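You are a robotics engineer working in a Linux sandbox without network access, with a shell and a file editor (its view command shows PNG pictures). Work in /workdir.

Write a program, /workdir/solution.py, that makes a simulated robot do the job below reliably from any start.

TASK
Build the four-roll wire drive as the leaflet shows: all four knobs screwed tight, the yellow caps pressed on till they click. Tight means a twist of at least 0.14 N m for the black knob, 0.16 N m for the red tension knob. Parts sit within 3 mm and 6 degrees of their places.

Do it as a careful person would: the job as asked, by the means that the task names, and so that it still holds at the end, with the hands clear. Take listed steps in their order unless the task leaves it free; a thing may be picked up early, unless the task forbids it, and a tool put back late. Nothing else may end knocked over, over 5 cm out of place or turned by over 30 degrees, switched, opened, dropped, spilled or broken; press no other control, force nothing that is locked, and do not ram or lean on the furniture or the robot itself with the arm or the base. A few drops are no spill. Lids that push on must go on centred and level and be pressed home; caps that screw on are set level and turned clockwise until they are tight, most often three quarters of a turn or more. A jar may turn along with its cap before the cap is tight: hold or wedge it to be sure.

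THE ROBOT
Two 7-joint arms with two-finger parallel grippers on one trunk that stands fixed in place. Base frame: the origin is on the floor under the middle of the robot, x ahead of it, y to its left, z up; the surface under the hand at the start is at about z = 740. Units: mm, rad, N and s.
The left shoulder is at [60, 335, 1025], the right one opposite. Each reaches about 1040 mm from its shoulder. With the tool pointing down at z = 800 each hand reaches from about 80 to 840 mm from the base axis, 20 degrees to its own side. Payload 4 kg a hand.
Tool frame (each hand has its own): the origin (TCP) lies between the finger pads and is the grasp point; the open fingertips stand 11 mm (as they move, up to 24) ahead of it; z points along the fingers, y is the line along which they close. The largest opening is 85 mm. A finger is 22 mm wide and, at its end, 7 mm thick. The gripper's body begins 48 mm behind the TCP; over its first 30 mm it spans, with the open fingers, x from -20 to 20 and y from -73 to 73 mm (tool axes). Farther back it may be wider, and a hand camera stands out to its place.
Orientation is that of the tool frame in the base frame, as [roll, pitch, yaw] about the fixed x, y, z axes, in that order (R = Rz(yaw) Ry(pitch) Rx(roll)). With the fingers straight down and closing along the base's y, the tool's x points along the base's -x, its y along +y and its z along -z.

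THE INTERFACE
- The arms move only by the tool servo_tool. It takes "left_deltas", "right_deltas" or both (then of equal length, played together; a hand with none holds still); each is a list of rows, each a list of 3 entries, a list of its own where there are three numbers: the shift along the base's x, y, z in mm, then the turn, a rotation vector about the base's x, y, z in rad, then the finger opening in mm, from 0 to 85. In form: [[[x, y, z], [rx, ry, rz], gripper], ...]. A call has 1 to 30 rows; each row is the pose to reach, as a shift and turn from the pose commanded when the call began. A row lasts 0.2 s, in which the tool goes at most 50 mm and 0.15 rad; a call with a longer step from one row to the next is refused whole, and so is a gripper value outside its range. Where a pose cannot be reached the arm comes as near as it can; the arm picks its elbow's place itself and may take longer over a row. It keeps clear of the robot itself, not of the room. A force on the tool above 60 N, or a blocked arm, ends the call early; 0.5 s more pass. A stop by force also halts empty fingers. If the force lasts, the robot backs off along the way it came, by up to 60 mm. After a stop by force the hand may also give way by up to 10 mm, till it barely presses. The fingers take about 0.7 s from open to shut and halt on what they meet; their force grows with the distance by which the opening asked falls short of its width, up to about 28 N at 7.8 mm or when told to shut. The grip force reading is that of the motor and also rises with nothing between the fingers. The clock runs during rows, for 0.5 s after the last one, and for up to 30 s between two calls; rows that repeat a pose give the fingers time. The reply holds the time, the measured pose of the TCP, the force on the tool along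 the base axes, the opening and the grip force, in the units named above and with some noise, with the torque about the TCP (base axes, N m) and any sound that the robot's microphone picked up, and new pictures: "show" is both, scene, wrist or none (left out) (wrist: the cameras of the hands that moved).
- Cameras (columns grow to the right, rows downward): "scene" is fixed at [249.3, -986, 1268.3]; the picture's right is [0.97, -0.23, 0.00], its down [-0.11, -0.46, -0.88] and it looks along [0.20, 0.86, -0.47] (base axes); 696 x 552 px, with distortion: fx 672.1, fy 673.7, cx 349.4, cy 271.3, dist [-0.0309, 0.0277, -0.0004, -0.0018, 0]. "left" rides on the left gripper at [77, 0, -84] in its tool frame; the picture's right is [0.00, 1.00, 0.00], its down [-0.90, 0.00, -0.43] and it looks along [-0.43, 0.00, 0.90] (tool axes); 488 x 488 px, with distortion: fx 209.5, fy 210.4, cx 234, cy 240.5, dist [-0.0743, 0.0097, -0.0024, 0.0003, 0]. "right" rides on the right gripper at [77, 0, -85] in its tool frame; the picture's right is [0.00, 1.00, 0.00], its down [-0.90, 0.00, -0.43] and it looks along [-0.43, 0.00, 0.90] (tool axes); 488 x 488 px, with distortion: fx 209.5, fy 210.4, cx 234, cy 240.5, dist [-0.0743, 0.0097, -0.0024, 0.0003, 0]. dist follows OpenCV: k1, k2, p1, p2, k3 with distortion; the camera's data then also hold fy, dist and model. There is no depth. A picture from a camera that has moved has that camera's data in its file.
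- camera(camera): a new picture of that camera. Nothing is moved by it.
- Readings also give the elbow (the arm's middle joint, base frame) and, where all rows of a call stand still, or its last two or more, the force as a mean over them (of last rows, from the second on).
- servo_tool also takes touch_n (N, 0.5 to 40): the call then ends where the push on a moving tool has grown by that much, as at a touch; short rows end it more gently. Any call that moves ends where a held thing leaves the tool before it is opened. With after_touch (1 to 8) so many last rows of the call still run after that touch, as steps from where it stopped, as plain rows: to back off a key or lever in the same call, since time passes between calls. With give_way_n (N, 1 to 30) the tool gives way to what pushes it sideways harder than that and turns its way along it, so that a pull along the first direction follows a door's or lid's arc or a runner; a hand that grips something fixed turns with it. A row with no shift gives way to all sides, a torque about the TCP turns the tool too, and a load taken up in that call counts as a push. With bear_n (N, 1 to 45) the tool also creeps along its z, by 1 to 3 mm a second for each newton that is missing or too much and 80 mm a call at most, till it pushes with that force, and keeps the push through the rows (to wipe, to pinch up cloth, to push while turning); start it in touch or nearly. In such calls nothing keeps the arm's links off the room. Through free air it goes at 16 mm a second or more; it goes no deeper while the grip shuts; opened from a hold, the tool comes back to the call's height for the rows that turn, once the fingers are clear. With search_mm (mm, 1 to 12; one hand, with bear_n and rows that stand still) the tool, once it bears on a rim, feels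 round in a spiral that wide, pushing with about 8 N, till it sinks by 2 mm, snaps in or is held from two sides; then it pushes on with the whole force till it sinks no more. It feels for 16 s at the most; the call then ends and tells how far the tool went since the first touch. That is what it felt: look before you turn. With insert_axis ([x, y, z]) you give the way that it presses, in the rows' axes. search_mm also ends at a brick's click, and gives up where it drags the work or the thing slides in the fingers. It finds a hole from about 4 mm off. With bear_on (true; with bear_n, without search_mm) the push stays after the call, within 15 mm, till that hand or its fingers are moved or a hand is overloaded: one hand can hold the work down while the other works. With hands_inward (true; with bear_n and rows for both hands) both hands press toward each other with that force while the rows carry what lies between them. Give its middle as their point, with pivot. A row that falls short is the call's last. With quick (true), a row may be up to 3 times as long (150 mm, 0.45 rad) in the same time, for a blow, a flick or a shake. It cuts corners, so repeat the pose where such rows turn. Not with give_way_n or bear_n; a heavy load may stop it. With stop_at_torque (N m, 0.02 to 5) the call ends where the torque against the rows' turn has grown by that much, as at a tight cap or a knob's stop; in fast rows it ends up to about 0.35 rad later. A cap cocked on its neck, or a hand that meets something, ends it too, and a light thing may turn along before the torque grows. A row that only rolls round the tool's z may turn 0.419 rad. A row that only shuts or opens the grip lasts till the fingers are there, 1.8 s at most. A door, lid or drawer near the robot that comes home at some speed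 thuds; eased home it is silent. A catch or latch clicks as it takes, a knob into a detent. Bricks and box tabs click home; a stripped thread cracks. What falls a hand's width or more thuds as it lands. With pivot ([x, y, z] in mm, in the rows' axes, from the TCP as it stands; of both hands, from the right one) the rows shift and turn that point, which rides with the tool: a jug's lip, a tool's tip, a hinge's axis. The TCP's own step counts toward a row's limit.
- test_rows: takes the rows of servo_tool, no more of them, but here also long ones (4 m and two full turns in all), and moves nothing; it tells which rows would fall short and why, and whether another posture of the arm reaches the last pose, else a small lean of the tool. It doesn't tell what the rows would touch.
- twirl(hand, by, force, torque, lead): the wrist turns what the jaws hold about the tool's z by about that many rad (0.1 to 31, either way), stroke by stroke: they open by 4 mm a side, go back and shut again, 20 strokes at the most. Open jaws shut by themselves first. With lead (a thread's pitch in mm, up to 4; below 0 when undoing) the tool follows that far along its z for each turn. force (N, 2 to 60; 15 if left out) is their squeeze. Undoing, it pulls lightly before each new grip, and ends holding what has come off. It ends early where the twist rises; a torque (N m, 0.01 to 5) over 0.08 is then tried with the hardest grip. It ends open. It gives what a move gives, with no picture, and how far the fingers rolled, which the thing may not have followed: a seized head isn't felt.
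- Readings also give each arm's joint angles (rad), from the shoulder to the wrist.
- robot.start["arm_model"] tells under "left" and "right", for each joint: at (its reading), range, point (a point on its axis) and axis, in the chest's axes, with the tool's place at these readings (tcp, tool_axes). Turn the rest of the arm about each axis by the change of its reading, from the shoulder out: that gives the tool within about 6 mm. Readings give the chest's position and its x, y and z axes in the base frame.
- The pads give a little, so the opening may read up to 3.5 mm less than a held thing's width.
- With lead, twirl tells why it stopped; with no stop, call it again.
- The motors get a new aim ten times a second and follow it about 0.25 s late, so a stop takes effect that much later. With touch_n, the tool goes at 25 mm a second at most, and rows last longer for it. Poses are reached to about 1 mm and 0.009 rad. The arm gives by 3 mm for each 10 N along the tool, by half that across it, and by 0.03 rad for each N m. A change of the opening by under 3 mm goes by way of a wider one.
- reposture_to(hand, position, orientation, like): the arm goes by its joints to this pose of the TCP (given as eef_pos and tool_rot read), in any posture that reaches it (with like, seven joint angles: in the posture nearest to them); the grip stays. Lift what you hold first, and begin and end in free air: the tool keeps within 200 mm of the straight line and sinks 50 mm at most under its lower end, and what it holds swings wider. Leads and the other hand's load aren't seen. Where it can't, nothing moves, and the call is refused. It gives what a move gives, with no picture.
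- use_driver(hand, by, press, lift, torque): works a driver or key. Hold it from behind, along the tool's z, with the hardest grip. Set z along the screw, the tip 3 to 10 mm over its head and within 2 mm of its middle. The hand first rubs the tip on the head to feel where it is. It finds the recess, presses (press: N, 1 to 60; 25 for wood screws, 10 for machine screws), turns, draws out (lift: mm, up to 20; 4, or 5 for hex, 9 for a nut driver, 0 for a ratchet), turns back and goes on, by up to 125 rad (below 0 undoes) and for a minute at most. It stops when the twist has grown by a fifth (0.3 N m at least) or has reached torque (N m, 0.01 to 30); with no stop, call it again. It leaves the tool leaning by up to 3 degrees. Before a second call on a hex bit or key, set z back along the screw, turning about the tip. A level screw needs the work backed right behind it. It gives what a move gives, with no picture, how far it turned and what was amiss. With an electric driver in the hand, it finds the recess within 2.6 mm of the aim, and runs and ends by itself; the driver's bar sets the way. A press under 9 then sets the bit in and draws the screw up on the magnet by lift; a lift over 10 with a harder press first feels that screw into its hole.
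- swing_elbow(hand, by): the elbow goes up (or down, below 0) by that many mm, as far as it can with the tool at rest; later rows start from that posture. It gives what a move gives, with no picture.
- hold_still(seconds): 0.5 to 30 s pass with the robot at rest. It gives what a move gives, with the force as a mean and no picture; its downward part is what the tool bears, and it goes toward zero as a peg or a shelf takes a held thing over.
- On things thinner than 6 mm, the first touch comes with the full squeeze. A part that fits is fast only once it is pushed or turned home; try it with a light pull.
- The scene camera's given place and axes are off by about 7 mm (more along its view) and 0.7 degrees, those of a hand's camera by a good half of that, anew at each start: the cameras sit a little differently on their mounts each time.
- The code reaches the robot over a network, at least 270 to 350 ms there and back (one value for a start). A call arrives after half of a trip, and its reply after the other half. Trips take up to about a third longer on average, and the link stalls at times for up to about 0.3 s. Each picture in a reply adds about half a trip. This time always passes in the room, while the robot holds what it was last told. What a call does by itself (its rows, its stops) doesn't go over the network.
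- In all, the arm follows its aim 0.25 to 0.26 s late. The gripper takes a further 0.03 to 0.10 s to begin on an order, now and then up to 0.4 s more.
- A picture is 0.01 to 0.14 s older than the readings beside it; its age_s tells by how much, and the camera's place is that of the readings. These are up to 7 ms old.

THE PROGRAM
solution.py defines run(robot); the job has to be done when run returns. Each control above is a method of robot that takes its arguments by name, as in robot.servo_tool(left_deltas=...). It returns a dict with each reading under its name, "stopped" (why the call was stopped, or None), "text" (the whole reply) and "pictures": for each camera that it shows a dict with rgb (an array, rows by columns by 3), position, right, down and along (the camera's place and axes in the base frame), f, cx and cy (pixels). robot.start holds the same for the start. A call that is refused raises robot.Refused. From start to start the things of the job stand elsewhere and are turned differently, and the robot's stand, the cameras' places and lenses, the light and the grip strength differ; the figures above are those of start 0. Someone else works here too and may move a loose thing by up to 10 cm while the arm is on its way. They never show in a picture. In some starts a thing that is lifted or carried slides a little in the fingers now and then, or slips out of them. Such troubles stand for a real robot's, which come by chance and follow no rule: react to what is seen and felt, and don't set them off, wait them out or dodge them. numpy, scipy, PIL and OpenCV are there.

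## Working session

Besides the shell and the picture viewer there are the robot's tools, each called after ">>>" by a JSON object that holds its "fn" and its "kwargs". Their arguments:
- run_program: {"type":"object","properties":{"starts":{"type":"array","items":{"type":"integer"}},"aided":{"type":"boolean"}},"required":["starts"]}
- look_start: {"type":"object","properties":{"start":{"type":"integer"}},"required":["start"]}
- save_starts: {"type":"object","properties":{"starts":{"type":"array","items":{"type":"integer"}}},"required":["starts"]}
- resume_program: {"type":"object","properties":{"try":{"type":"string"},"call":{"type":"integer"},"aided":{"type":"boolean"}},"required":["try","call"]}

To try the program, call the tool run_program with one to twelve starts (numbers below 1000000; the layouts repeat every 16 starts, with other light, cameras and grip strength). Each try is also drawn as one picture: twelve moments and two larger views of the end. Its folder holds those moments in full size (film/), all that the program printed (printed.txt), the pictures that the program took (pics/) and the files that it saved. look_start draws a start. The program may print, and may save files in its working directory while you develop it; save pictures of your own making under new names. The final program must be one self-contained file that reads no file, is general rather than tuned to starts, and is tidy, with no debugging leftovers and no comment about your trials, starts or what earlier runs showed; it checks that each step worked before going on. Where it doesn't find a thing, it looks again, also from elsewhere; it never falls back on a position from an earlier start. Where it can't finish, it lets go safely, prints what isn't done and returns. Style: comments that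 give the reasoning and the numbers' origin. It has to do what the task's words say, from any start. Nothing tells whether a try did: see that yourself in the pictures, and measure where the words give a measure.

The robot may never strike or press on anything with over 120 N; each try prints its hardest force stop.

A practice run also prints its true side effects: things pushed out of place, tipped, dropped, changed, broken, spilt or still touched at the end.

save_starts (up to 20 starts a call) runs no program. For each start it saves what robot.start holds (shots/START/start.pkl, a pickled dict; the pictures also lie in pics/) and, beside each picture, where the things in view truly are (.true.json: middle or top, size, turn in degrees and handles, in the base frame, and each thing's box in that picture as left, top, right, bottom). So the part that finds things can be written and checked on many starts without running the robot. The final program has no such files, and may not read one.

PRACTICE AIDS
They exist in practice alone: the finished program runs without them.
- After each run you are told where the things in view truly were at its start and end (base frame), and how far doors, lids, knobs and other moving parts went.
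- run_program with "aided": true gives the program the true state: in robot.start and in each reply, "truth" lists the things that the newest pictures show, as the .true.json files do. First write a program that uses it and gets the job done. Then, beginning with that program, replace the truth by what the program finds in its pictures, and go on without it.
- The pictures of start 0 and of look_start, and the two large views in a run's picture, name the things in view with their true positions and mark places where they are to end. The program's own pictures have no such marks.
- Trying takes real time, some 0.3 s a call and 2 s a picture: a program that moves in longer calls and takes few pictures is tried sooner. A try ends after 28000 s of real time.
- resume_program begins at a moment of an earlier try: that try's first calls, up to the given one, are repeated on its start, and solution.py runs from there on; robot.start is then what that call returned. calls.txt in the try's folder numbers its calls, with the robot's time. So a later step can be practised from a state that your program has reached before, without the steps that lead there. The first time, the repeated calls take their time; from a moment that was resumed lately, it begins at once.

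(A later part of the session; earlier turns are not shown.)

View /workdir/runs/025_start3015/film.png

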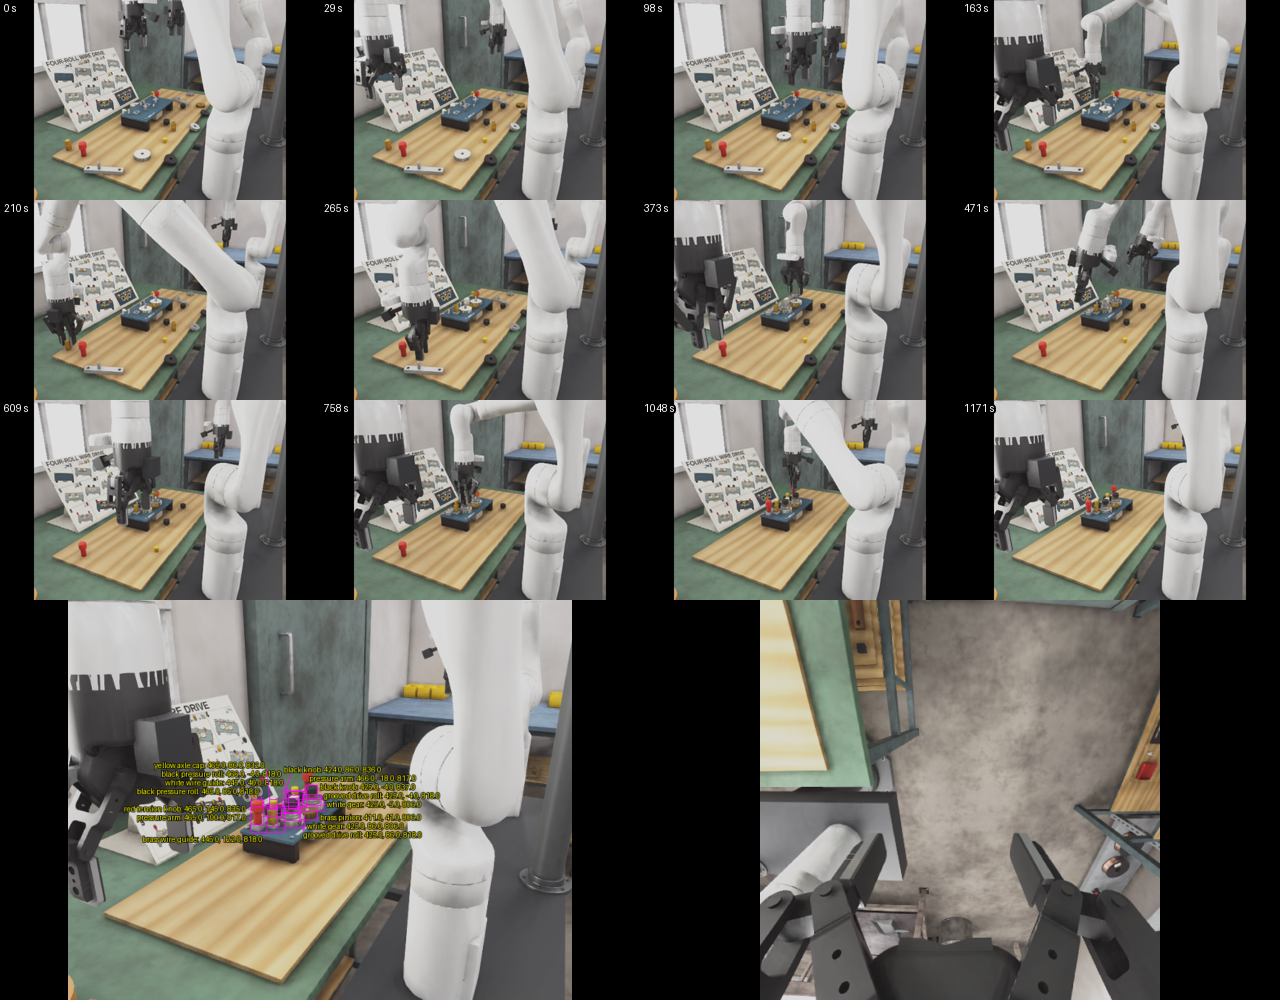

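```bash
cd /workdir/dev; grep -n 'twists\|=====' ../runs/025_start3019/log.txt | tail -12; awk '/===== red/{c++} c==1' ../runs/025_start3019/log.txt | cut -c1-175; for d in ../runs/025_* ../runs/022_*; do echo -n "$(basename $d) "; grep -B1 twists $d/log.txt | grep -o ' g [0-9.]* [0-9.]*' | tr '\n' ' '; echo; done
```

```text
236:===== yellow axle cap [ 515.4 -155.1  824. ]
251:===== black knob [474.4 -64.8 824. ]
291:twists [0.24 0.18 0.19 0.18 0.22 0.23 0.18 0.24 0.29]
295:===== black knob [ 474.4 -154.7  824. ]
308:===== black knob [ 474.4 -154.7  824. ]
319:===== black knob [ 474.4 -154.7  824. ]
355:twists [0.19 0.19 0.25 0.25]
359:===== red tension knob [514.6  -5.8 812. ]
410:twists [0.03 0.09 0.09 0.15 0.15 0.14 0.09 0.15 0.14 0.18 0.19 0.22 0.19 0.17 0.17 0.15 0.12 0.17 0.16 0.18]
414:===== red tension knob [ 515.1 -213.1  812. ]
425:===== red tension knob [ 515.1 -213.1  812. ]
463:twists [0.05 0.08 0.11 0.15 0.23 0.24 0.26]
===== red tension knob [514.6  -5.8 812. ]
plan right 41 True part [424.7 209.  773. ] 0.0 to [515.  -6. 866.] [658.47   0.98  -0.     1.17   1.12] [579.46   0.62   0.     1.05   2.45]
  197 617.8s/1299 R 13 {'show': 'wrist'} [426.3, 209.2, 852.3] F [-0.1, 0.0, 0.21] Tz -0.01 g 34.5 0.0 j [-0.2, 0.9, 0.2, 1.3, 1.0]  
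seen [424.2 210.2 773. ] 0.0 score 0.90 0.88 
  198 619.8s/1300 R 4  [425.6, 209.9, 854.0] F [-0.3, 0.2, -0.5] Tz 0.02 g 34.5 0.2 j [-0.3, 0.9, 0.2, 1.3, 1.3]  
  199 622.7s/1302 R 7 {'touch_n': 12} [426.5, 209.6, 805.1] F [0.1, 0.6, -0.1] Tz 0.02 g 34.5 0.1 j [-0.3, 0.9, 0.2, 1.2, 1.3]  
  200 624.0s/1305 R 1  [426.4, 209.5, 805.4] F [-0.32, 0.13, 0.21] Tz 0.01 g 22.4 21.1 j [-0.3, 0.9, 0.2, 1.2, 1.3]  
  201 627.5s/1313 R 13 {'show': 'wrist'} [515.5, -6.1, 888.4] F [-0.5, 0.0, -0.2] Tz 0.02 g 22.4 20.8 j [-0.5, 1.3, 0.4, 1.2, 2.2]  
held [-0.15  0.05 -0.02  0.84] [-0.71  1.   -0.02  0.88]  
track [-0.7  1.2] 0.02 0.7
  202 629.1s/1315 R 2  [516.7, -5.3, 881.9] F [0.9, -0.2, 0.3] Tz 0.01 g 22.4 20.7 j [-0.5, 1.3, 0.4, 1.2, 2.2]  
  203 630.9s/1320 R 5 {'touch_n': 7} [516.0, -5.3, 873.2] F [-0.9, -0.6, 3.4] Tz -0.01 g 22.4 21.1 j [-0.5, 1.3, 0.4, 1.1, 2.2]  
left 0.1
  204 638.0s/1355 R 30 {'bear_n': 6, 'show': 'wrist'} [513.9, -4.3, 872.6] F [-0.8, -3.0, 6.9] Tz 0.03 g 22.4 21.3 j [0.5, 1.4, -0.4, 1.1, -1.3]  
track [-0.3  0.9] 0.04 0.59
  205 643.8s/1363 R 13  [515.9, -5.8, 868.3] F [0.3, 0.6, -0.9] Tz 0.04 g 30.3 0.1 j [-1.1, 1.3, 0.9, 1.3, 2.0]  
  206 649.5s/1385 R 15 {'stop_at_torque': 0.1} [515.2, -5.0, 868.0] F [-2.2, 1.9, -0.9] Tz -0.02 g 22.6 10.1 j [1.1, 1.4, -0.9, 1.3, -2.0]  
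  207 655.1s/1391 R 15  [514.6, -6.1, 870.3] F [0.2, 0.2, -0.1] Tz -0.02 g 30.9 0.0 j [-1.1, 1.3, 0.9, 1.3, 2.0]  
  208 661.0s/1413 R 15 {'stop_at_torque': 0.1} [514.7, -5.6, 869.7] F [-0.3, -2.5, 0.6] Tz 0.0 g 22.9 7.8 j [1.3, 1.4, -1.0, 1.4, -2.0]  
  209 666.6s/1420 R 15  [515.1, -4.7, 869.6] F [-0.2, -0.5, 0.9] Tz -0.01 g 30.9 0.1 j [-1.1, 1.3, 0.9, 1.3, 2.0]  
  210 672.3s/1444 R 15 {'stop_at_torque': 0.1} [514.9, -5.2, 868.2] F [-0.7, 0.0, 1.6] Tz 0.0 g 22.8 8.7 j [1.2, 1.4, -1.0, 1.4, -2.0]  
  211 678.2s/1450 R 15  [515.5, -5.1, 869.2] F [0.4, 0.2, -0.7] Tz -0.03 g 30.8 0.0 j [-1.2, 1.3, 1.0, 1.4, 2.0]  
  212 683.8s/1473 R 15 {'stop_at_torque': 0.1} [514.8, -5.7, 867.7] F [0.8, -4.5, 0.2] Tz 0.01 g 22.6 7.8 j [1.2, 1.4, -0.9, 1.4, -2.0]  
  213 689.4s/1480 R 15  [515.6, -4.5, 868.5] F [0.2, 0.0, 0.3] Tz -0.04 g 30.5 0.1 j [-1.1, 1.3, 0.9, 1.3, 2.0]  
  214 695.0s/1504 R 15 {'stop_at_torque': 0.1} [515.0, -5.0, 866.6] F [1.4, 0.2, -0.2] Tz -0.01 g 22.5 8.2 j [1.2, 1.4, -1.0, 1.4, -2.0]  
  215 701.0s/1512 R 15  [515.5, -5.2, 866.6] F [0.5, 0.6, 0.9] Tz 0.03 g 30.8 0.0 j [-1.2, 1.3, 1.0, 1.4, 2.0]  
  216 706.7s/1534 R 15 {'stop_at_torque': 0.1} [515.0, -5.0, 866.0] F [-1.7, -0.9, -0.4] Tz 0.02 g 22.8 8.7 j [1.3, 1.4, -1.0, 1.4, -1.9]  
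  217 712.3s/1541 R 15  [516.0, -5.1, 865.9] F [-0.4, 0.4, 0.0] Tz 0.0 g 30.8 0.2 j [-1.1, 1.3, 0.9, 1.3, 2.0]  
  218 716.3s/1554 R 15 {'stop_at_torque': 0.1} [514.9, -5.6, 865.4] F [-0.8, -0.4, 0.2] Tz -0.05 g 23.0 9.3 j [0.1, 1.4, -0.1, 1.0, 0.2] ['stopped in row 10 (right hand): the 
  219 717.7s/1557 R 2  [514.8, -5.5, 866.6] F [0.1, 0.6, 0.2] Tz -0.03 g 30.7 0.1 j [0.1, 1.4, -0.1, 1.0, 0.2]  
  220 718.9s/1559 R 1  [514.9, -5.3, 866.8] F [-0.81, -0.96, 1.39] Tz -0.02 g 22.6 21.0 j [0.1, 1.3, -0.1, 1.1, 0.2]  
  221 719.9s/1563 R 1  [514.9, -5.3, 866.8] F [-1.0, -0.5, 1.9] Tz 0.03 g 22.6 20.3 j [0.1, 1.3, -0.1, 1.1, 0.1]  
  222 720.9s/1566 R 1  [514.9, -5.3, 866.8] F [-0.6, -1.5, 1.5] Tz 0.09 g 22.6 21.1 j [0.1, 1.3, -0.1, 1.1, 0.1]  
  223 721.9s/1569 R 1  [514.8, -5.5, 866.8] F [0.1, 0.2, 1.7] Tz 0.09 g 22.6 20.8 j [0.1, 1.4, -0.1, 1.0, 0.0]  
  224 722.8s/1572 R 1  [514.7, -5.5, 866.8] F [2.9, -0.7, 2.8] Tz 0.15 g 22.6 19.9 j [0.1, 1.4, -0.1, 1.0, -0.0]  
  225 723.8s/1577 R 1  [514.8, -5.5, 866.7] F [1.3, -0.9, -0.6] Tz 0.15 g 22.6 20.4 j [0.1, 1.4, -0.1, 1.0, -0.1]  
  226 724.8s/1580 R 1  [515.1, -5.3, 866.7] F [0.1, -1.9, 2.5] Tz 0.14 g 22.6 21.1 j [0.2, 1.4, -0.1, 1.0, -0.1]  
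  227 725.8s/1584 R 1  [515.6, -5.0, 866.6] F [-0.1, -1.8, 3.3] Tz 0.09 g 22.6 20.6 j [0.2, 1.3, -0.1, 1.1, -0.1]  
  228 726.8s/1588 R 1  [516.1, -4.8, 866.6] F [-0.4, -2.6, 0.9] Tz 0.15 g 22.4 21.1 j [0.2, 1.3, -0.1, 1.1, -0.2]  
  229 727.8s/1592 R 1  [516.4, -4.9, 866.9] F [3.5, -1.0, -1.1] Tz 0.14 g 22.4 21.1 j [0.2, 1.4, -0.2, 1.0, -0.2]  
  230 728.8s/1596 R 1  [516.3, -5.0, 866.9] F [2.9, -2.6, 0.2] Tz 0.18 g 22.4 20.8 j [0.2, 1.4, -0.2, 1.0, -0.3]  
  231 729.8s/1599 R 1  [516.3, -5.1, 866.9] F [2.5, -0.5, 0.9] Tz 0.19 g 22.4 20.4 j [0.2, 1.4, -0.2, 1.0, -0.3]  
  232 730.8s/1603 R 1  [516.1, -5.2, 866.9] F [3.7, -1.9, 2.0] Tz 0.22 g 22.9 20.8 j [0.2, 1.4, -0.2, 1.1, -0.4]  
  233 731.8s/1607 R 1  [516.1, -5.2, 866.9] F [2.1, -1.4, 1.3] Tz 0.19 g 22.9 21.2 j [0.2, 1.4, -0.2, 1.1, -0.4]  
  234 732.8s/1611 R 1  [515.9, -5.3, 866.9] F [3.0, -2.9, 1.7] Tz 0.17 g 22.9 21.3 j [0.2, 1.4, -0.2, 1.0, -0.4]  
  235 733.8s/1614 R 1  [516.0, -5.3, 866.9] F [3.1, -2.3, 2.4] Tz 0.17 g 22.9 21.1 j [0.3, 1.4, -0.2, 1.0, -0.4]  
  236 734.8s/1618 R 1  [515.7, -5.4, 866.9] F [2.8, -2.0, 0.1] Tz 0.15 g 22.9 21.4 j [0.3, 1.4, -0.2, 1.1, -0.5]  
  237 735.8s/1623 R 1  [515.4, -5.5, 866.9] F [2.9, 0.7, -0.7] Tz 0.12 g 22.9 20.8 j [0.3, 1.4, -0.2, 1.0, -0.5]  
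  238 736.8s/1626 R 1  [515.4, -5.5, 866.9] F [1.6, 1.1, 0.5] Tz 0.17 g 22.9 21.0 j [0.3, 1.3, -0.2, 1.1, -0.5]  
  239 737.8s/1630 R 1  [515.2, -5.4, 866.9] F [1.1, 1.1, 1.1] Tz 0.16 g 22.7 20.9 j [0.3, 1.4, -0.2, 1.1, -0.5]  
  240 738.8s/1634 R 1  [514.9, -5.4, 866.9] F [1.3, 1.0, 1.7] Tz 0.18 g 22.7 20.9 j [0.3, 1.4, -0.2, 1.1, -0.6]  
twists [0.03 0.09 0.09 0.15 0.15 0.14 0.09 0.15 0.14 0.18 0.19 0.22 0.19 0.17 0.17 0.15 0.12 0.17 0.16 0.18]
  241 741.0s/1640 R 6 {'show': 'wrist'} [515.4, -4.7, 906.4] F [0.3, -0.5, 0.2] Tz 0.04 g 30.3 0.0 j [0.3, 1.3, -0.2, 1.2, -0.6]  
track [-0.1  0.7] 0.02 0.56
placed rise -0.3 0.93 0.56 
025_start3012  g 26.3 43.1  g 26.2 42.5  g 22.6 42.2  g 22.5 43.0 
025_start3013  g 26.7 35.7  g 26.0 35.6  g 22.4 35.4  g 22.9 36.0 
025_start3014  g 26.1 36.8  g 25.9 37.2  g 22.6 36.4  g 22.3 36.4 
025_start3015  g 26.4 29.0  g 26.5 28.8  g 22.7 28.5  g 22.9 28.9 
025_start3016  g 26.5 31.4  g 26.5 31.8  g 22.8 31.8  g 22.7 32.0 
025_start3017  g 26.0 25.8  g 26.4 25.6  g 22.6 25.8  g 22.5 25.7 
025_start3018  g 26.3 28.0  g 25.8 27.6  g 22.5 27.4  g 22.8 27.9 
025_start3019  g 26.4 21.0  g 26.2 20.9  g 22.7 20.9  g 23.0 21.0 
025_start3020  g 26.4 38.7  g 26.2 38.7  g 22.8 39.0  g 22.3 38.4 
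025_start3021  g 25.8 33.0  g 26.0 32.9  g 23.2 32.9  g 22.5 33.1 
025_start3022  g 26.3 21.1  g 25.9 20.9  g 22.9 21.2  g 22.7 20.9 
025_start3023  g 26.4 35.6  g 26.6 36.0  g 22.4 35.8  g 22.6 35.7 
022_start3000  g 26.4 32.6  g 26.4 32.9  g 22.2 33.0  g 22.4 33.0 
022_start3001  g 26.3 27.7  g 26.3 28.0  g 23.1 27.6  g 22.9 27.9 
022_start3002  g 26.3 31.3  g 25.9 30.8  g 22.4 30.9  g 23.0 30.8 
022_start3003  g 26.5 31.3  g 26.4 31.8  g 26.1 31.8  g 22.5 31.3  g 22.5 31.6  g 22.3 32.4 
022_start3004 
022_start3005  g 26.3 34.5  g 26.6 34.6  g 26.1 34.7  g 22.5 34.8  g 22.8 34.8 
022_start3006  g 26.7 37.8  g 26.5 38.1  g 22.9 37.1  g 22.7 38.2 
022_start3007  g 25.8 36.8  g 26.6 36.7  g 22.7 36.3  g 22.7 36.3 
022_start3008  g 26.6 44.5  g 26.5 44.8  g 22.9 44.4  g 22.4 44.9 
022_start3009  g 27.3 44.6  g 26.3 44.7  g 22.4 44.9  g 22.8 45.1 
022_start3010  g 26.2 40.7  g 26.3 40.7  g 22.5 40.6  g 22.5 40.9 
022_start3011  g 26.3 25.9  g 26.3 26.3  g 22.5 25.9  g 22.4 25.3 
```

```bash
cd /workdir/dev; for s in 3022 3019 3017; do grep -B11 twists ../runs/025_start$s/log.txt | tail -25 | sed 's/ j \[.*//' | cut -c1-130 | awk '{$2="";print}' | grep -v ' R 15\| L 15'; done | cut -c1-110
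```

```text
214  L 1 [466.0, 94.4, 865.3] F [0.0, 0.3, -0.5] Tz 0.07 g 22.3 21.3
215  L 1 [466.0, 94.3, 865.3] F [1.3, 0.3, -0.4] Tz 0.15 g 22.3 20.7
216  L 1 [466.0, 94.3, 865.3] F [-0.4, -0.9, 0.8] Tz 0.15 g 22.3 21.1
217  L 1 [466.0, 94.3, 865.3] F [-0.5, -0.7, 1.3] Tz 0.21 g 22.3 20.5
218  L 1 [466.0, 94.3, 865.3] F [-0.6, -0.9, 0.5] Tz 0.24 g 22.3 21.2
219  L 1 [465.9, 94.3, 865.3] F [-0.2, 0.0, -0.1] Tz 0.23 g 22.3 21.0
220  L 1 [465.8, 94.4, 865.3] F [-0.7, 0.5, 1.2] Tz 0.2 g 22.3 21.6
221  L 1 [465.8, 94.4, 865.3] F [-0.2, 0.3, 0.6] Tz 0.2 g 22.3 20.9
222  L 1 [465.9, 94.3, 865.3] F [0.0, -0.9, 0.0] Tz 0.24 g 22.3 20.8
223  L 1 [466.0, 94.2, 865.3] F [0.1, -1.0, 0.0] Tz 0.28 g 22.9 21.1
224  L 1 [466.0, 94.2, 865.3] F [-0.5, -0.7, -0.8] Tz 0.31 g 22.9 21.2
twists  0.15 0.15 0.21 0.24 0.23 0.2 0.2 0.24 0.28 0.31]
-- 
249  L 1 [465.4, -113.1, 866.3] F [0.39, 0.04, 0.06] Tz 0.04 g 22.3 21.4
250  L 1 [465.4, -113.1, 866.3] F [-0.2, 0.7, -0.6] Tz 0.09 g 22.3 20.6
251  L 1 [465.4, -113.1, 866.3] F [0.1, -0.1, 0.0] Tz 0.07 g 22.3 20.6
252  L 1 [465.4, -113.1, 866.3] F [-0.2, 0.2, 0.9] Tz 0.2 g 22.3 20.6
253  L 1 [465.4, -113.0, 866.3] F [0.1, 0.0, 0.0] Tz 0.21 g 22.3 21.0
254  L 1 [465.4, -113.0, 866.3] F [-0.7, 0.3, 1.2] Tz 0.26 g 22.3 20.9
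255  L 1 [465.3, -112.8, 866.3] F [-0.8, 0.9, -0.7] Tz 0.24 g 22.3 21.0
256  L 1 [465.3, -112.8, 866.3] F [-1.1, 1.0, 1.8] Tz 0.22 g 22.3 20.2
257  L 1 [465.4, -112.9, 866.3] F [-0.1, -0.4, 3.3] Tz 0.22 g 22.3 20.9
258  L 1 [465.5, -113.0, 866.3] F [-0.8, -0.1, 3.6] Tz 0.28 g 22.3 20.7
259  L 1 [465.5, -112.9, 866.3] F [0.3, 0.0, 0.4] Tz 0.28 g 22.7 20.9
twists  0.07 0.2 0.21 0.26 0.24 0.22 0.22 0.28 0.28]
230  R 1 [516.3, -5.0, 866.9] F [2.9, -2.6, 0.2] Tz 0.18 g 22.4 20.8
231  R 1 [516.3, -5.1, 866.9] F [2.5, -0.5, 0.9] Tz 0.19 g 22.4 20.4
232  R 1 [516.1, -5.2, 866.9] F [3.7, -1.9, 2.0] Tz 0.22 g 22.9 20.8
233  R 1 [516.1, -5.2, 866.9] F [2.1, -1.4, 1.3] Tz 0.19 g 22.9 21.2
234  R 1 [515.9, -5.3, 866.9] F [3.0, -2.9, 1.7] Tz 0.17 g 22.9 21.3
235  R 1 [516.0, -5.3, 866.9] F [3.1, -2.3, 2.4] Tz 0.17 g 22.9 21.1
236  R 1 [515.7, -5.4, 866.9] F [2.8, -2.0, 0.1] Tz 0.15 g 22.9 21.4
237  R 1 [515.4, -5.5, 866.9] F [2.9, 0.7, -0.7] Tz 0.12 g 22.9 20.8
238  R 1 [515.4, -5.5, 866.9] F [1.6, 1.1, 0.5] Tz 0.17 g 22.9 21.0
239  R 1 [515.2, -5.4, 866.9] F [1.1, 1.1, 1.1] Tz 0.16 g 22.7 20.9
240  R 1 [514.9, -5.4, 866.9] F [1.3, 1.0, 1.7] Tz 0.18 g 22.7 20.9
twists  0.09 0.09 0.15 0.15 0.14 0.09 0.15 0.14 0.18 0.19 0.22 0.19 0.17 0.17 0.15 0.12 0.17 0.16 0.18]
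-- 
270  R 2 [514.8, -213.4, 866.0] F [-0.4, -0.7, 0.6] Tz 0.0 g 30.7 0.2
271  R 1 [515.1, -213.6, 866.0] F [0.5, -0.35, 0.0] Tz -0.02 g 22.4 20.5
272  R 1 [515.1, -213.6, 866.0] F [0.2, 0.5, 0.3] Tz 0.05 g 22.4 20.5
273  R 1 [515.1, -213.5, 866.0] F [0.2, -1.0, -0.4] Tz 0.08 g 22.4 20.7
274  R 1 [515.1, -213.5, 866.0] F [1.5, -0.6, -0.7] Tz 0.11 g 22.4 20.8
275  R 1 [514.9, -213.5, 866.0] F [-0.2, -0.3, -2.7] Tz 0.15 g 22.4 20.6
276  R 1 [514.7, -213.4, 866.1] F [2.1, 1.1, -4.4] Tz 0.23 g 22.4 20.9
277  R 1 [514.7, -213.4, 866.1] F [0.6, -0.3, -0.4] Tz 0.24 g 22.4 21.0
278  R 1 [514.7, -213.4, 866.2] F [0.6, -0.4, -0.9] Tz 0.26 g 23.0 21.0
twists  0.08 0.11 0.15 0.23 0.24 0.26]
192  L 1 [564.3, 94.3, 865.2] F [-2.3, 0.6, 0.4] Tz 0.14 g 23.0 26.0
193  L 1 [564.3, 94.3, 865.2] F [-1.2, -0.2, 0.1] Tz 0.19 g 23.0 25.9
194  L 1 [564.4, 94.2, 865.2] F [0.4, 0.1, 0.0] Tz 0.18 g 23.0 25.8
195  L 1 [564.5, 94.1, 865.2] F [0.8, -0.2, 0.2] Tz 0.2 g 23.0 25.7
196  L 1 [564.7, 94.0, 865.2] F [0.8, -0.4, 1.1] Tz 0.2 g 23.0 25.6
197  L 1 [564.9, 93.8, 865.3] F [0.7, 0.2, -0.1] Tz 0.17 g 23.0 25.7
198  L 1 [564.9, 93.8, 865.3] F [0.4, -0.1, -0.8] Tz 0.24 g 23.0 25.7
199  L 1 [564.8, 93.8, 865.3] F [1.3, -1.4, 1.1] Tz 0.22 g 23.0 25.6
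200  L 1 [564.7, 93.9, 865.3] F [0.6, -0.4, 1.1] Tz 0.2 g 22.6 25.5
201  L 1 [564.7, 93.9, 865.3] F [-0.7, -1.2, 1.1] Tz 0.3 g 22.6 25.7
202  L 1 [564.7, 93.8, 865.3] F [-0.1, -0.7, -0.7] Tz 0.3 g 22.6 25.8
twists  0.14 0.15 0.2 0.14 0.19 0.18 0.2 0.2 0.17 0.24 0.22 0.2 0.3 0.3 ]
-- 
229  R 1 [565.4, -113.2, 866.1] F [0.3, -1.0, 0.0] Tz 0.14 g 22.7 26.2
230  R 1 [565.4, -113.3, 866.1] F [0.2, 0.2, 0.0] Tz 0.12 g 22.7 25.6
231  R 1 [565.4, -113.3, 866.1] F [0.0, -1.7, 0.3] Tz 0.12 g 22.7 25.6
232  R 1 [565.4, -113.3, 866.1] F [0.4, -0.2, 0.4] Tz 0.24 g 22.7 25.9
233  R 1 [565.3, -113.4, 866.1] F [-0.9, 0.2, -0.2] Tz 0.25 g 22.7 25.4
234  R 1 [565.2, -113.5, 866.1] F [-0.8, -0.3, 0.4] Tz 0.18 g 22.7 25.6
235  R 1 [565.3, -113.4, 866.1] F [-0.3, 0.0, 0.5] Tz 0.19 g 22.7 26.3
236  R 1 [565.4, -113.4, 866.1] F [0.6, 0.1, -0.1] Tz 0.19 g 22.5 25.8
237  R 1 [565.4, -113.5, 866.1] F [-0.1, 0.4, 0.2] Tz 0.2 g 22.5 25.8
238  R 1 [565.6, -113.5, 866.0] F [0.0, 0.2, -0.1] Tz 0.26 g 22.5 25.9
239  R 1 [565.7, -113.5, 866.0] F [0.0, -1.2, 0.0] Tz 0.3 g 22.5 25.7
twists  0.14 0.12 0.12 0.24 0.25 0.18 0.19 0.19 0.2 0.26 0.3 ]
```

```bash
cd /workdir/dev; cat > ../solution.py <<'E'
import numpy as np
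def run(robot):
    S = dict(a=0.0, g=18.0)
    def go(rows, tag='', show='wrist', **kw):
        if show: kw['show'] = show
        r = robot.servo_tool(right_deltas=[[list(d), [0, 0, -a], g] for d, a, g in rows], **kw)
        out(r, tag); return r
    def out(r, tag):
        t = [(t['yaw'], t['centre']) for t in r.get('truth', []) if t['name'].startswith('red') and t['centre'][2] > 820]
        print(tag, 'hand %.1f' % np.degrees(r['right_tool_rot'][2]), 'knob', t and t[0][0], 'T', r['right_wrist_torque'][2], 'F', r['right_ft_force'], 'g', r['right_finger_gap'], r['right_finger_force'], (r['stopped'] or '')[:30])
    Z = (0, 0, 0)
    def regrip(back=0.0, dz=0.0):
        go([(Z, 0, 31), ((0, 0, dz), -back / 3, 31), ((0, 0, dz), -back * 2 / 3, 31), ((0, 0, dz), -back, 31)], 'open', None)
        go([(Z, 0, 0)], 'shut')
    regrip()
    for i in range(18): go([(Z, 0.05, 0)], 'a')
    regrip(0.9)
    for i in range(12): go([(Z, 0.05, 0)], 'b')
    regrip(0.6, -4)
    for i in range(10): go([(Z, 0.05, 0)], 'deep')
    regrip(0.9)
    for i in range(5): go([(Z, 0.15, 0)], 'fast')
    go([(Z, 0, 31)], 'open')
    r = robot.twirl(hand='right', by=1.0, force=60, torque=0.3, lead=1); out(r, 'twirl'); print([l for l in r['text'].split('\n') if not l.startswith(('left_', 'right_', 'chest'))])
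    go([(Z, 0, 31)], 'end')
E
head -3 ../runs/025_start3019/calls.txt | cut -c1-200; sed -n 217,221p ../runs/025_start3019/calls.txt | cut -c1-120
```

```text
1 2.6 s servo_tool
2 6.7 s servo_tool
3 11.4 s servo_tool
217 712.3 s servo_tool
218 716.3 s servo_tool
219 717.7 s servo_tool
220 718.9 s servo_tool
221 719.9 s servo_tool
```

>>> {"fn": "resume_program", "kwargs": {"try": "025_start3019", "call": 218, "aided": true}}

```text
start 3019: the program crashed; ended at 758 s after 35 calls; force stops 0; side effects: wd tension0 is still touched; picture: runs/026_start3019/film.png
truly, at the start (base frame, mm): brass pinion middle [604.0, -181.0, 756.0], turned 130.0 degrees; white wire guide middle [381.0, -312.0, 768.0], turned -99.0 degrees; white gear middle [286.0, 194.0, 755.0], turned 177.0 degrees; grooved drive roll middle [628.0, 186.0, 753.0], turned 29.0 degrees; pressure arm middle [420.0, 97.0, 767.0], turned -84.0 degrees; black pressure roll middle [498.0, 214.0, 756.0], turned -156.0 degrees; brass wire guide middle [571.0, -44.0, 768.0], turned -29.0 degrees; white gear middle [358.0, -541.0, 746.0], turned 88.0 degrees; grooved drive roll middle [329.0, -453.0, 756.0], turned -116.0 degrees; pressure arm middle [566.0, -387.0, 767.0], turned 77.0 degrees; black pressure roll middle [474.0, -329.0, 756.0], turned 113.0 degrees; brass wire guide middle [268.0, 36.0, 758.0], turned 19.0 degrees; black knob middle [511.0, 347.0, 752.0], turned -88.0 degrees; yellow axle cap middle [399.0, -72.0, 758.0], turned 173.0 degrees; red tension knob middle [425.0, 209.0, 773.0], turned -91.0 degrees; black knob middle [658.0, -483.0, 754.0], turned -92.0 degrees
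truly, at the end (base frame, mm): brass pinion middle [460.0, -109.0, 806.0], turned 143.0 degrees; white wire guide middle [495.0, -110.0, 818.0], turned -90.0 degrees; white gear middle [474.0, -64.0, 806.0], turned 137.0 degrees; grooved drive roll middle [474.0, -64.0, 818.0], turned 81.0 degrees; pressure arm middle [514.0, -51.0, 817.0], turned 90.0 degrees; black pressure roll middle [514.0, -65.0, 818.0], turned -109.0 degrees; brass wire guide middle [495.0, -191.0, 818.0], turned -90.0 degrees; white gear middle [474.0, -154.0, 806.0], turned 44.0 degrees; grooved drive roll middle [474.0, -154.0, 818.0], turned -56.0 degrees; pressure arm middle [515.0, -168.0, 817.0], turned -90.0 degrees; black pressure roll middle [515.0, -154.0, 818.0], turned 82.0 degrees; brass wire guide middle [494.0, -28.0, 818.0], turned 90.0 degrees; black knob middle [474.0, -64.0, 836.0], turned -51.0 degrees; yellow axle cap middle [515.0, -154.0, 832.0], turned 173.0 degrees; red tension knob middle [515.0, -5.0, 835.0], turned -73.0 degrees; black knob middle [474.0, -154.0, 836.0], turned 10.0 degrees
 0.5] g 22.7 20.6 
a hand 16.2 knob -65.0 T 0.21 F [1.4, -0.9, 0.7] g 22.2 20.8 
a hand 13.4 knob -65.0 T 0.13 F [1.3, -1.3, 0.3] g 22.2 21.2 
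a hand 10.7 knob -68.0 T 0.18 F [0.1, -0.6, 0.3] g 22.8 20.8 
a hand 7.7 knob -69.0 T 0.25 F [0.0, -0.6, 0.5] g 22.8 20.7 
a hand 4.8 knob -70.0 T 0.21 F [3.1, -0.7, -0.2] g 22.8 21.0 
a hand 1.8 knob -70.0 T 0.16 F [1.9, -0.3, 0.2] g 22.8 20.8 
a hand -1.2 knob -70.0 T 0.13 F [1.4, -0.5, 0.5] g 22.8 20.6 
a hand -3.8 knob -70.0 T 0.13 F [1.3, 2.8, 0.3] g 22.8 20.9 
a hand -6.6 knob -70.0 T 0.2 F [0.1, 3.0, -0.1] g 22.5 20.9 
a hand -9.3 knob -70.0 T 0.18 F [0.1, 2.9, -0.5] g 22.5 21.0 
open hand 41.8 knob -71.0 T 0.02 F [-0.5, -0.5, -0.3] g 31.5 0.1 
shut hand 41.6 knob -71.0 T 0.01 F [-1.9, 0.3, 0.7] g 22.7 20.8 
b hand 39.5 knob -71.0 T 0.15 F [-2.6, 0.4, 2.7] g 22.7 20.8 
b hand 36.3 knob -71.0 T 0.22 F [-0.5, 2.3, 2.3] g 22.7 21.1 
b hand 33.4 knob -71.0 T 0.18 F [0.2, 2.0, 2.8] g 22.7 20.6 
b hand 30.3 knob -71.0 T 0.19 F [0.4, 1.2, 2.6] g 22.7 21.2 
b hand 27.8 knob -72.0 T 0.17 F [-1.0, 1.7, 1.7] g 22.4 20.7 
b hand 24.8 knob -72.0 T 0.21 F [-1.3, 0.8, 2.8] g 22.4 20.8 
b hand 21.9 knob -72.0 T 0.22 F [-3.1, -0.2, 3.9] g 22.9 21.2 
b hand 19.2 knob -72.0 T 0.2 F [-1.7, 1.4, 4.4] g 22.9 20.9 
b hand 16.3 knob -72.0 T 0.17 F [0.4, 2.1, 1.6] g 22.9 20.2 
b hand 13.3 knob -73.0 T 0.14 F [-0.5, 1.4, 1.4] g 22.9 20.7 
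b hand 10.6 knob -73.0 T 0.15 F [1.5, 2.6, 1.8] g 22.2 20.7 
b hand 7.5 knob -73.0 T 0.23 F [-1.1, 0.6, 2.2] g 22.2 21.0 
Traceback (most recent call last):
  File "solution.py", line 19, in run
    regrip(0.6, -4)
    ~~~~~~^^^^^^^^^
  File "solution.py", line 13, in regrip
    go([(Z, 0, 31), ((0, 0, dz), -back / 3, 31), ((0, 0, dz), -back * 2 / 3, 31), ((0, 0, dz), -back, 31)], 'open', None)
    ~~^^^^^^^^^^^^^^^^^^^^^^^^^^^^^^^^^^^^^^^^^^^^^^^^^^^^^^^^^^^^^^^^^^^^^^^^^^^^^^^^^^^^^^^^^^^^^^^^^^^^^^^^^^^^^^^^^^^
  File "solution.py", line 6, in go
    r = robot.servo_tool(right_deltas=[[list(d), [0, 0, -a], g] for d, a, g in rows], **kw)
Refused: row 2 steps farther than a row can; nothing moved
```

```bash
cd /workdir/dev; head -14 ../runs/026_start3019/printed.txt; python3 - <<'E'
s=open('../solution.py').read()
s=s.replace("go([(Z, 0, 31), ((0, 0, dz), -back / 3, 31), ((0, 0, dz), -back * 2 / 3, 31), ((0, 0, dz), -back, 31)], 'open', None)","go([(Z, 0, 31)] + [((0, 0, dz), -back * i / 10, 31) for i in range(1, 11)], 'open', None)")
a=s.index("    regrip()\n"); b=s.index("    go([(Z, 0, 31)], 'open')")
s=s[:a]+'''    regrip(0.3, -5)
    for i in range(16): go([(Z, 0.05, 0)], 'deep5')
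    regrip(0.8, -5)
    for i in range(10): go([(Z, 0.05, 0)], 'deep10')
    regrip(0.9, 10)
    for i in range(6): go([(Z, 0.15, 0)], 'fast')
'''+s[b:]
open('../solution.py','w').write(s)
E
```

```text
open hand 41.4 knob -50.0 T 0.01 F [0.8, 0.6, 0.3] g 31.0 0.1 
shut hand 41.4 knob -50.0 T 0.02 F [0.8, -0.5, -0.3] g 22.7 21.0 
a hand 38.7 knob -53.0 T 0.08 F [2.9, 1.0, 0.3] g 22.7 21.2 
a hand 36.2 knob -55.0 T 0.04 F [2.6, 1.2, 0.8] g 22.7 20.9 
a hand 33.2 knob -58.0 T 0.13 F [2.9, 1.3, 1.3] g 22.7 20.6 
a hand 30.4 knob -60.0 T 0.16 F [3.0, 1.7, 0.7] g 22.7 20.8 
a hand 27.5 knob -63.0 T 0.17 F [2.2, 0.0, 0.4] g 22.7 20.6 
a hand 24.7 knob -64.0 T 0.2 F [1.3, -0.2, 0.5] g 22.7 21.0 
a hand 21.8 knob -65.0 T 0.16 F [1.1, 0.7, 0.4] g 22.7 20.7 
a hand 18.9 knob -65.0 T 0.12 F [1.9, -1.2, 0.5] g 22.7 20.6 
a hand 16.2 knob -65.0 T 0.21 F [1.4, -0.9, 0.7] g 22.2 20.8 
a hand 13.4 knob -65.0 T 0.13 F [1.3, -1.3, 0.3] g 22.2 21.2 
a hand 10.7 knob -68.0 T 0.18 F [0.1, -0.6, 0.3] g 22.8 20.8 
a hand 7.7 knob -69.0 T 0.25 F [0.0, -0.6, 0.5] g 22.8 20.7 
```

>>> {"fn": "resume_program", "kwargs": {"try": "025_start3019", "call": 218, "aided": true}}

```text
start 3019: the program ran to its end; ended at 788 s after 41 calls; force stops 0; side effects: none; picture: runs/027_start3019/film.png
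truly, at the start (base frame, mm): brass pinion middle [604.0, -181.0, 756.0], turned 130.0 degrees; white wire guide middle [381.0, -312.0, 768.0], turned -99.0 degrees; white gear middle [286.0, 194.0, 755.0], turned 177.0 degrees; grooved drive roll middle [628.0, 186.0, 753.0], turned 29.0 degrees; pressure arm middle [420.0, 97.0, 767.0], turned -84.0 degrees; black pressure roll middle [498.0, 214.0, 756.0], turned -156.0 degrees; brass wire guide middle [571.0, -44.0, 768.0], turned -29.0 degrees; white gear middle [358.0, -541.0, 746.0], turned 88.0 degrees; grooved drive roll middle [329.0, -453.0, 756.0], turned -116.0 degrees; pressure arm middle [566.0, -387.0, 767.0], turned 77.0 degrees; black pressure roll middle [474.0, -329.0, 756.0], turned 113.0 degrees; brass wire guide middle [268.0, 36.0, 758.0], turned 19.0 degrees; black knob middle [511.0, 347.0, 752.0], turned -88.0 degrees; yellow axle cap middle [399.0, -72.0, 758.0], turned 173.0 degrees; red tension knob middle [425.0, 209.0, 773.0], turned -91.0 degrees; black knob middle [658.0, -483.0, 754.0], turned -92.0 degrees
truly, at the end (base frame, mm): brass pinion middle [460.0, -109.0, 806.0], turned 143.0 degrees; white wire guide middle [495.0, -110.0, 818.0], turned -90.0 degrees; white gear middle [474.0, -64.0, 806.0], turned 137.0 degrees; grooved drive roll middle [474.0, -64.0, 818.0], turned 81.0 degrees; pressure arm middle [514.0, -51.0, 817.0], turned 90.0 degrees; black pressure roll middle [514.0, -64.0, 818.0], turned -109.0 degrees; brass wire guide middle [495.0, -191.0, 818.0], turned -90.0 degrees; white gear middle [474.0, -154.0, 806.0], turned 44.0 degrees; grooved drive roll middle [474.0, -154.0, 818.0], turned -56.0 degrees; pressure arm middle [515.0, -168.0, 817.0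], turned -90.0 degrees; black pressure roll middle [515.0, -154.0, 818.0], turned 82.0 degrees; brass wire guide middle [494.0, -28.0, 818.0], turned 90.0 degrees; black knob middle [474.0, -64.0, 836.0], turned -51.0 degrees; yellow axle cap middle [515.0, -154.0, 832.0], turned 173.0 degrees; red tension knob middle [515.0, -5.0, 835.0], turned -77.0 degrees; black knob middle [474.0, -154.0, 836.0], turned 10.0 degrees
 0.16 F [3.3, 3.1, 0.7] g 22.7 20.8 
deep5 hand 44.9 knob -63.0 T 0.21 F [2.5, 2.3, 0.4] g 22.7 20.6 
deep5 hand 42.1 knob -66.0 T 0.2 F [1.1, 0.7, 0.5] g 22.7 21.0 
deep5 hand 39.4 knob -69.0 T 0.26 F [-0.2, 0.4, 2.4] g 22.7 20.7 
deep5 hand 36.3 knob -70.0 T 0.19 F [-1.0, -3.0, 1.4] g 22.7 20.6 
deep5 hand 33.4 knob -70.0 T 0.21 F [-0.7, -0.2, 0.5] g 22.7 21.0 
deep5 hand 30.7 knob -70.0 T 0.19 F [2.9, -0.4, -0.3] g 22.7 20.5 
deep5 hand 27.7 knob -70.0 T 0.25 F [1.4, 0.0, -0.1] g 22.7 20.5 
deep5 hand 24.9 knob -71.0 T 0.2 F [2.0, -0.8, 1.0] g 22.7 20.7 
deep5 hand 22.0 knob -72.0 T 0.27 F [3.0, -1.0, 0.0] g 22.7 21.4 
deep5 hand 19.2 knob -73.0 T 0.21 F [2.4, -0.7, 0.2] g 22.7 20.8 
deep5 hand 16.3 knob -73.0 T 0.15 F [0.1, -1.4, -0.3] g 22.7 21.4 
deep5 hand 13.3 knob -73.0 T 0.14 F [-3.2, 0.9, 0.2] g 22.7 20.6 
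open hand 58.8 knob -73.0 T -0.03 F [0.2, -0.6, 0.1] g 31.2 0.0 
shut hand 58.7 knob -73.0 T 0.0 F [-0.1, -0.9, 1.3] g 22.6 21.4 
deep10 hand 56.6 knob -73.0 T 0.2 F [-0.3, -0.1, -0.1] g 22.6 20.4 
deep10 hand 53.7 knob -74.0 T 0.23 F [-0.2, 0.4, -1.0] g 22.6 20.6 
deep10 hand 50.8 knob -74.0 T 0.22 F [-1.4, 0.0, 2.5] g 22.6 21.0 
deep10 hand 47.8 knob -74.0 T 0.18 F [-0.2, 1.9, 1.9] g 22.6 20.8 
deep10 hand 45.0 knob -74.0 T 0.2 F [-0.3, 1.4, 0.9] g 22.3 20.4 
deep10 hand 42.2 knob -75.0 T 0.26 F [-1.2, -0.6, 1.1] g 22.3 20.0 
deep10 hand 39.4 knob -75.0 T 0.26 F [-2.3, -1.0, -0.2] g 22.6 20.8 
deep10 hand 36.3 knob -75.0 T 0.21 F [-2.0, 1.0, 0.3] g 22.6 20.8 
deep10 hand 33.5 knob -75.0 T 0.23 F [-3.6, -1.0, 0.6] g 22.6 20.8 
deep10 hand 30.8 knob -75.0 T 0.24 F [-3.8, 1.8, -0.2] g 22.6 20.8 
open hand 81.6 knob -76.0 T 0.0 F [1.0, 0.0, -0.5] g 31.3 0.1 
shut hand 82.1 knob -76.0 T 0.06 F [2.8, -0.1, -1.5] g 23.0 20.2 
fast hand 74.0 knob -76.0 T 0.22 F [3.4, 0.9, -0.3] g 23.0 21.3 
fast hand 65.0 knob -76.0 T 0.19 F [2.9, 0.4, -0.3] g 23.0 21.3 
fast hand 56.5 knob -76.0 T 0.23 F [1.5, -1.1, 0.8] g 22.3 20.3 
fast hand 47.7 knob -76.0 T 0.21 F [1.3, 1.5, 2.1] g 22.8 20.7 
fast hand 39.5 knob -76.0 T 0.15 F [0.3, 1.1, 2.3] g 22.6 20.9 
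fast hand 30.6 knob -77.0 T 0.19 F [-2.5, -0.4, 1.2] g 22.8 20.7 
open hand 30.5 knob -77.0 T -0.01 F [0.3, -0.3, -0.2] g 31.7 0.0 
twirl hand -2.9 knob -77.0 T 0.0 F [-0.6, -0.5, -0.5] g 34.6 0.0 the twist at the wrist rose to
['clock: 785.9', 'fingers rolled: 0.593', 'strokes: 2', 'stopped: the twist at the wrist rose to the torque asked for']
end hand -2.9 knob -77.0 T -0.02 F [0.4, -0.4, -0.2] g 31.4 0.0
```

```bash
cd /workdir/dev; grep -B9 -A16 'did not close' ../runs/025_start3022/log.txt | cut -c1-170; echo; grep -B9 -A16 'did not close' ../runs/025_start3015/log.txt | cut -c1-170; for d in ../runs/0*; do [ -f $d/log.txt ] && grep -o ' g [0-9.]* [0-9.]*' $d/log.txt | awk '{if($3>m)m=$3}END{printf "%d\n", m}'; done | sort -n | uniq -c | tr '\n' ' '
```

```text
  6 19.8s/27 R 8 {'show': 'wrist'} [238.2, -383.9, 976.0] F [-0.4, -0.3, -0.3] Tz 0.03 g 85.3 0.0 j [-0.1, 2.3, -0.0, 1.1, 0.3]  
stock 18 []
===== white gear [423.9  35.5 799.9]
plan left 57 True part [418.1 429.5 745.9] 0.0 to [424.  35. 824.] [374.28   0.27  -0.     0.4    0.26] [481.76  -0.68  -0.     0.76   2.25]
  7 45.6s/120 L 14 {'show': 'wrist'} [420.4, 429.4, 813.6] F [0.3, -0.05, -0.13] Tz -0.04 g 62.4 0.0 j [0.1, 2.1, -0.1, 0.6, -0.2]  
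  7 45.6s/120 R 14 {'show': 'wrist'} [260.4, -600.7, 1001.1] F [0.17, -0.12, 0.0] Tz 0.0 g 85.3 0.0 j [0.3, 1.9, -0.0, 1.1, 1.0]  
seen [418.3 429.5 745.9] 0.0 score 0.93 0.65 
  8 48.9s/123 L 7 {'touch_n': 12} [418.7, 429.4, 763.3] F [-0.2, 0.5, 0.0] Tz 0.02 g 62.4 0.0 j [0.0, 2.1, -0.1, 0.4, -0.2]  
  9 50.6s/124 L 1  [418.9, 429.6, 764.0] F [-0.08, 0.32, 0.86] Tz -0.01 g 0.0 14.8 j [0.0, 2.1, -0.1, 0.4, -0.2]  
SETBACK the fingers did not close on it as they should
===== white gear [423.9  35.5 799.9]
  10 52.8s/126 L 6 {'show': 'wrist'} [419.8, 429.5, 803.6] F [0.6, 0.6, -0.3] Tz 0.0 g 8.0 0.0 j [0.1, 2.1, -0.1, 0.5, -0.2]  
  11 59.8s/132 L 30 {'show': 'wrist'} [406.0, 221.5, 942.3] F [0.0, -0.11, -0.2] Tz 0.0 g 84.7 0.1 j [-0.8, 2.2, 0.5, 0.6, 1.8]  
  11 59.8s/132 R 30 {'show': 'wrist'} [406.2, -239.3, 943.9] F [-0.07, 0.2, -0.01] Tz -0.01 g 85.3 0.0 j [-0.3, 2.2, 0.3, 0.5, 2.0]  
  12 64.3s/137 L 17 {'show': 'wrist'} [435.0, 148.1, 878.3] F [0.08, -0.17, 0.06] Tz -0.01 g 84.7 0.1 j [-0.8, 2.0, -0.1, 0.6, 1.4]  
  12 64.3s/137 R 17 {'show': 'wrist'} [435.1, -167.5, 879.6] F [0.17, -0.02, 0.12] Tz -0.01 g 85.3 0.0 j [-0.4, 2.0, -0.5, 0.7, 1.9]  
track [-0. -0.] -0.04 0.68
  13 70.4s/143 L 20 {'show': 'wrist'} [308.2, 139.9, 974.5] F [-0.32, 0.24, 0.6] Tz -0.01 g 84.7 0.0 j [-0.4, 2.0, 0.1, 1.0, -0.7]  
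  13 70.4s/143 R 20 {'show': 'wrist'} [307.4, -159.7, 976.1] F [-0.05, -0.19, 0.4] Tz -0.01 g 85.3 0.1 j [-0.1, 2.0, 0.0, 1.0, -0.6]  
  14 73.6s/147 L 10 {'show': 'wrist'} [547.3, 140.9, 976.1] F [0.15, -0.2, 0.16] Tz -0.01 g 84.7 0.0 j [-0.3, 1.3, 0.2, 1.3, -0.5]  
  14 73.6s/147 R 10 {'show': 'wrist'} [548.2, -159.1, 974.8] F [0.5, 0.32, 0.01] Tz 0.01 g 85.3 0.1 j [-0.0, 1.3, 0.0, 1.3, -0.3]  
  15 76.8s/150 L 10 {'show': 'wrist'} [548.7, 370.9, 974.3] F [-0.25, 0.17, -0.06] Tz 0.0 g 84.7 0.1 j [-0.3, 1.4, 0.1, 1.2, -0.0]  
  15 76.8s/150 R 10 {'show': 'wrist'} [548.1, -391.3, 976.3] F [0.05, -0.21, -0.05] Tz -0.01 g 85.3 0.1 j [0.0, 1.4, -0.0, 1.2, 0.1]  
  16 80.0s/154 L 10 {'show': 'wrist'} [309.1, 369.9, 975.3] F [-0.26, -0.29, 0.24] Tz 0.03 g 84.7 0.0 j [-0.3, 2.1, -0.0, 1.0, 0.2]  
  16 80.0s/154 R 10 {'show': 'wrist'} [307.3, -389.9, 975.4] F [-0.46, -0.08, -0.14] Tz 0.0 g 85.3 0.1 j [0.0, 2.1, 0.0, 1.0, 0.2]  
stock 18 []

placed rise -1.9 0.93 0.51 
===== yellow axle cap [465.3  84.3 824.3]
plan right 55 True part [285.2 192.3 758.1] 0.0 to [465.  84. 855.] [574.37   1.17  -0.     0.88  -0.64] [597.52   0.8    0.     1.07  -0.8 ]
  149 556.1s/892 R reposture_to {'like': [-0.94, 0.12, 0, 1.89, 0, 1.13, 0.94], 'position': [260.5, -601.3, 1000.1], 'orientation': [-3.142, 0.0, 0.004]} [260.2, -601.2, 
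  150 562.9s/900 L 27 {'show': 'wrist'} [261.6, 602.0, 999.8] F [-0.18, -0.05, 0.33] Tz -0.01 g 48.4 0.0 j [-0.2, 1.9, 0.0, 1.1, 0.9]  
  150 562.9s/900 R 27 {'show': 'wrist'} [287.5, 192.0, 830.7] F [0.15, 0.65, -0.21] Tz 0.0 g 28.4 0.1 j [-0.5, 1.3, 0.5, 1.1, -1.0]  
seen [284.7 191.9 758.1] 0.0 score 0.84 0.51 
  151 566.6s/905 R 7 {'touch_n': 12} [284.2, 192.5, 780.7] F [-1.1, 1.0, 1.0] Tz 0.0 g 28.4 0.1 j [-0.5, 1.4, 0.5, 1.0, -1.0]  
  152 568.1s/906 R 1  [284.5, 192.5, 780.0] F [0.07, -0.19, -0.17] Tz 0.0 g 0.0 20.9 j [-0.5, 1.4, 0.5, 1.0, -1.0]  
SETBACK the fingers did not close on it as they should
===== yellow axle cap [465.3  84.3 824.3]
  153 570.4s/910 R 6 {'show': 'wrist'} [285.4, 191.9, 821.7] F [-0.4, -0.1, 1.0] Tz -0.04 g 7.8 0.1 j [-0.6, 1.3, 0.5, 1.0, -1.0]  
  154 577.3s/918 L 26 {'show': 'wrist'} [405.7, 270.6, 943.7] F [0.02, -0.18, -0.01] Tz -0.03 g 85.3 0.2 j [-0.9, 2.2, 0.3, 0.5, 2.1]  
  154 577.3s/918 R 26 {'show': 'wrist'} [406.0, -190.0, 943.0] F [0.16, 0.15, -0.06] Tz 0.01 g 85.3 0.1 j [-1.3, 2.2, 0.9, 0.8, 1.3]  
  155 582.0s/927 L 17 {'show': 'wrist'} [434.7, 197.3, 879.0] F [-0.29, -0.15, 0.24] Tz 0.02 g 85.3 0.1 j [-0.8, 2.0, -0.1, 0.6, 1.6]  
  155 582.0s/927 R 17 {'show': 'wrist'} [435.0, -117.0, 879.2] F [-0.09, 0.2, -0.11] Tz -0.01 g 85.3 0.0 j [-1.1, 2.0, 0.4, 0.6, 0.9]  
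track [ 0.1 -0. ] -0.02 0.56
  156 588.8s/935 R 20  [260.6, -600.6, 999.9] F [-0.09, -0.11, 0.15] Tz 0.03 g 85.3 0.1 j [-1.0, 1.9, 0.2, 1.2, 0.7]  
  157 592.5s/938 R reposture_to {'like': [-0.94, 0.12, 0, 1.89, 0, 1.13, 0.94], 'position': [260.6, -600.6, 999.9], 'orientation': [-3.14, -0.004, 0.004]} [260.3, -600.4,
  158 597.9s/944 L 20 {'show': 'wrist'} [235.7, 214.0, 974.8] F [-0.02, 0.29, -0.13] Tz -0.01 g 85.3 0.1 j [-0.7, 2.2, -0.1, 1.1, -0.4]  
  158 597.9s/944 R 20 {'show': 'wrist'} [234.9, -85.7, 975.1] F [-0.19, -0.13, 0.01] Tz 0.0 g 85.3 0.1 j [-1.7, 2.0, -0.3, 1.1, -0.5]  
  159 601.2s/949 L 10 {'show': 'wrist'} [476.9, 214.6, 975.4] F [0.08, -0.16, 0.06] Tz 0.02 g 85.3 0.1 j [-0.6, 1.6, 0.3, 1.2, -0.5]  
  159 601.2s/949 R 10 {'show': 'wrist'} [476.7, -84.3, 977.3] F [0.4, -0.21, 0.2] Tz -0.03 g 85.3 0.0 j [-2.1, 1.4, -0.6, 1.4, 0.0]  
  160 604.5s/952 L 10 {'show': 'wrist'} [475.2, 443.8, 974.3] F [0.13, 0.26, -0.25] Tz -0.01 g 85.3 0.0 j [-0.6, 1.6, 0.2, 1.2, 0.0]  
  160 604.5s/952 R 10 {'show': 'wrist'} [476.8, -316.4, 975.3] F [0.25, -0.37, 0.07] Tz 0.01 g 85.3 0.1 j [-2.0, 1.7, -0.5, 1.3, 0.5]  
  161 608.6s/957 L 10 {'show': 'wrist'} [236.3, 444.3, 975.0] F [-0.13, -0.02, -0.19] Tz 0.01 g 85.3 0.0 j [-0.4, 2.2, -0.1, 1.1, 0.7]  
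     27 0       3 21       5 22       6 24       1 25       2 26       2 27       7 28       2 29       3 30       3 31       3 32       5 33       3 34       7 35       2 36       4 37       3 38       3 39       6 40       4 41       2 42       7 43       5 44       2 45 
```

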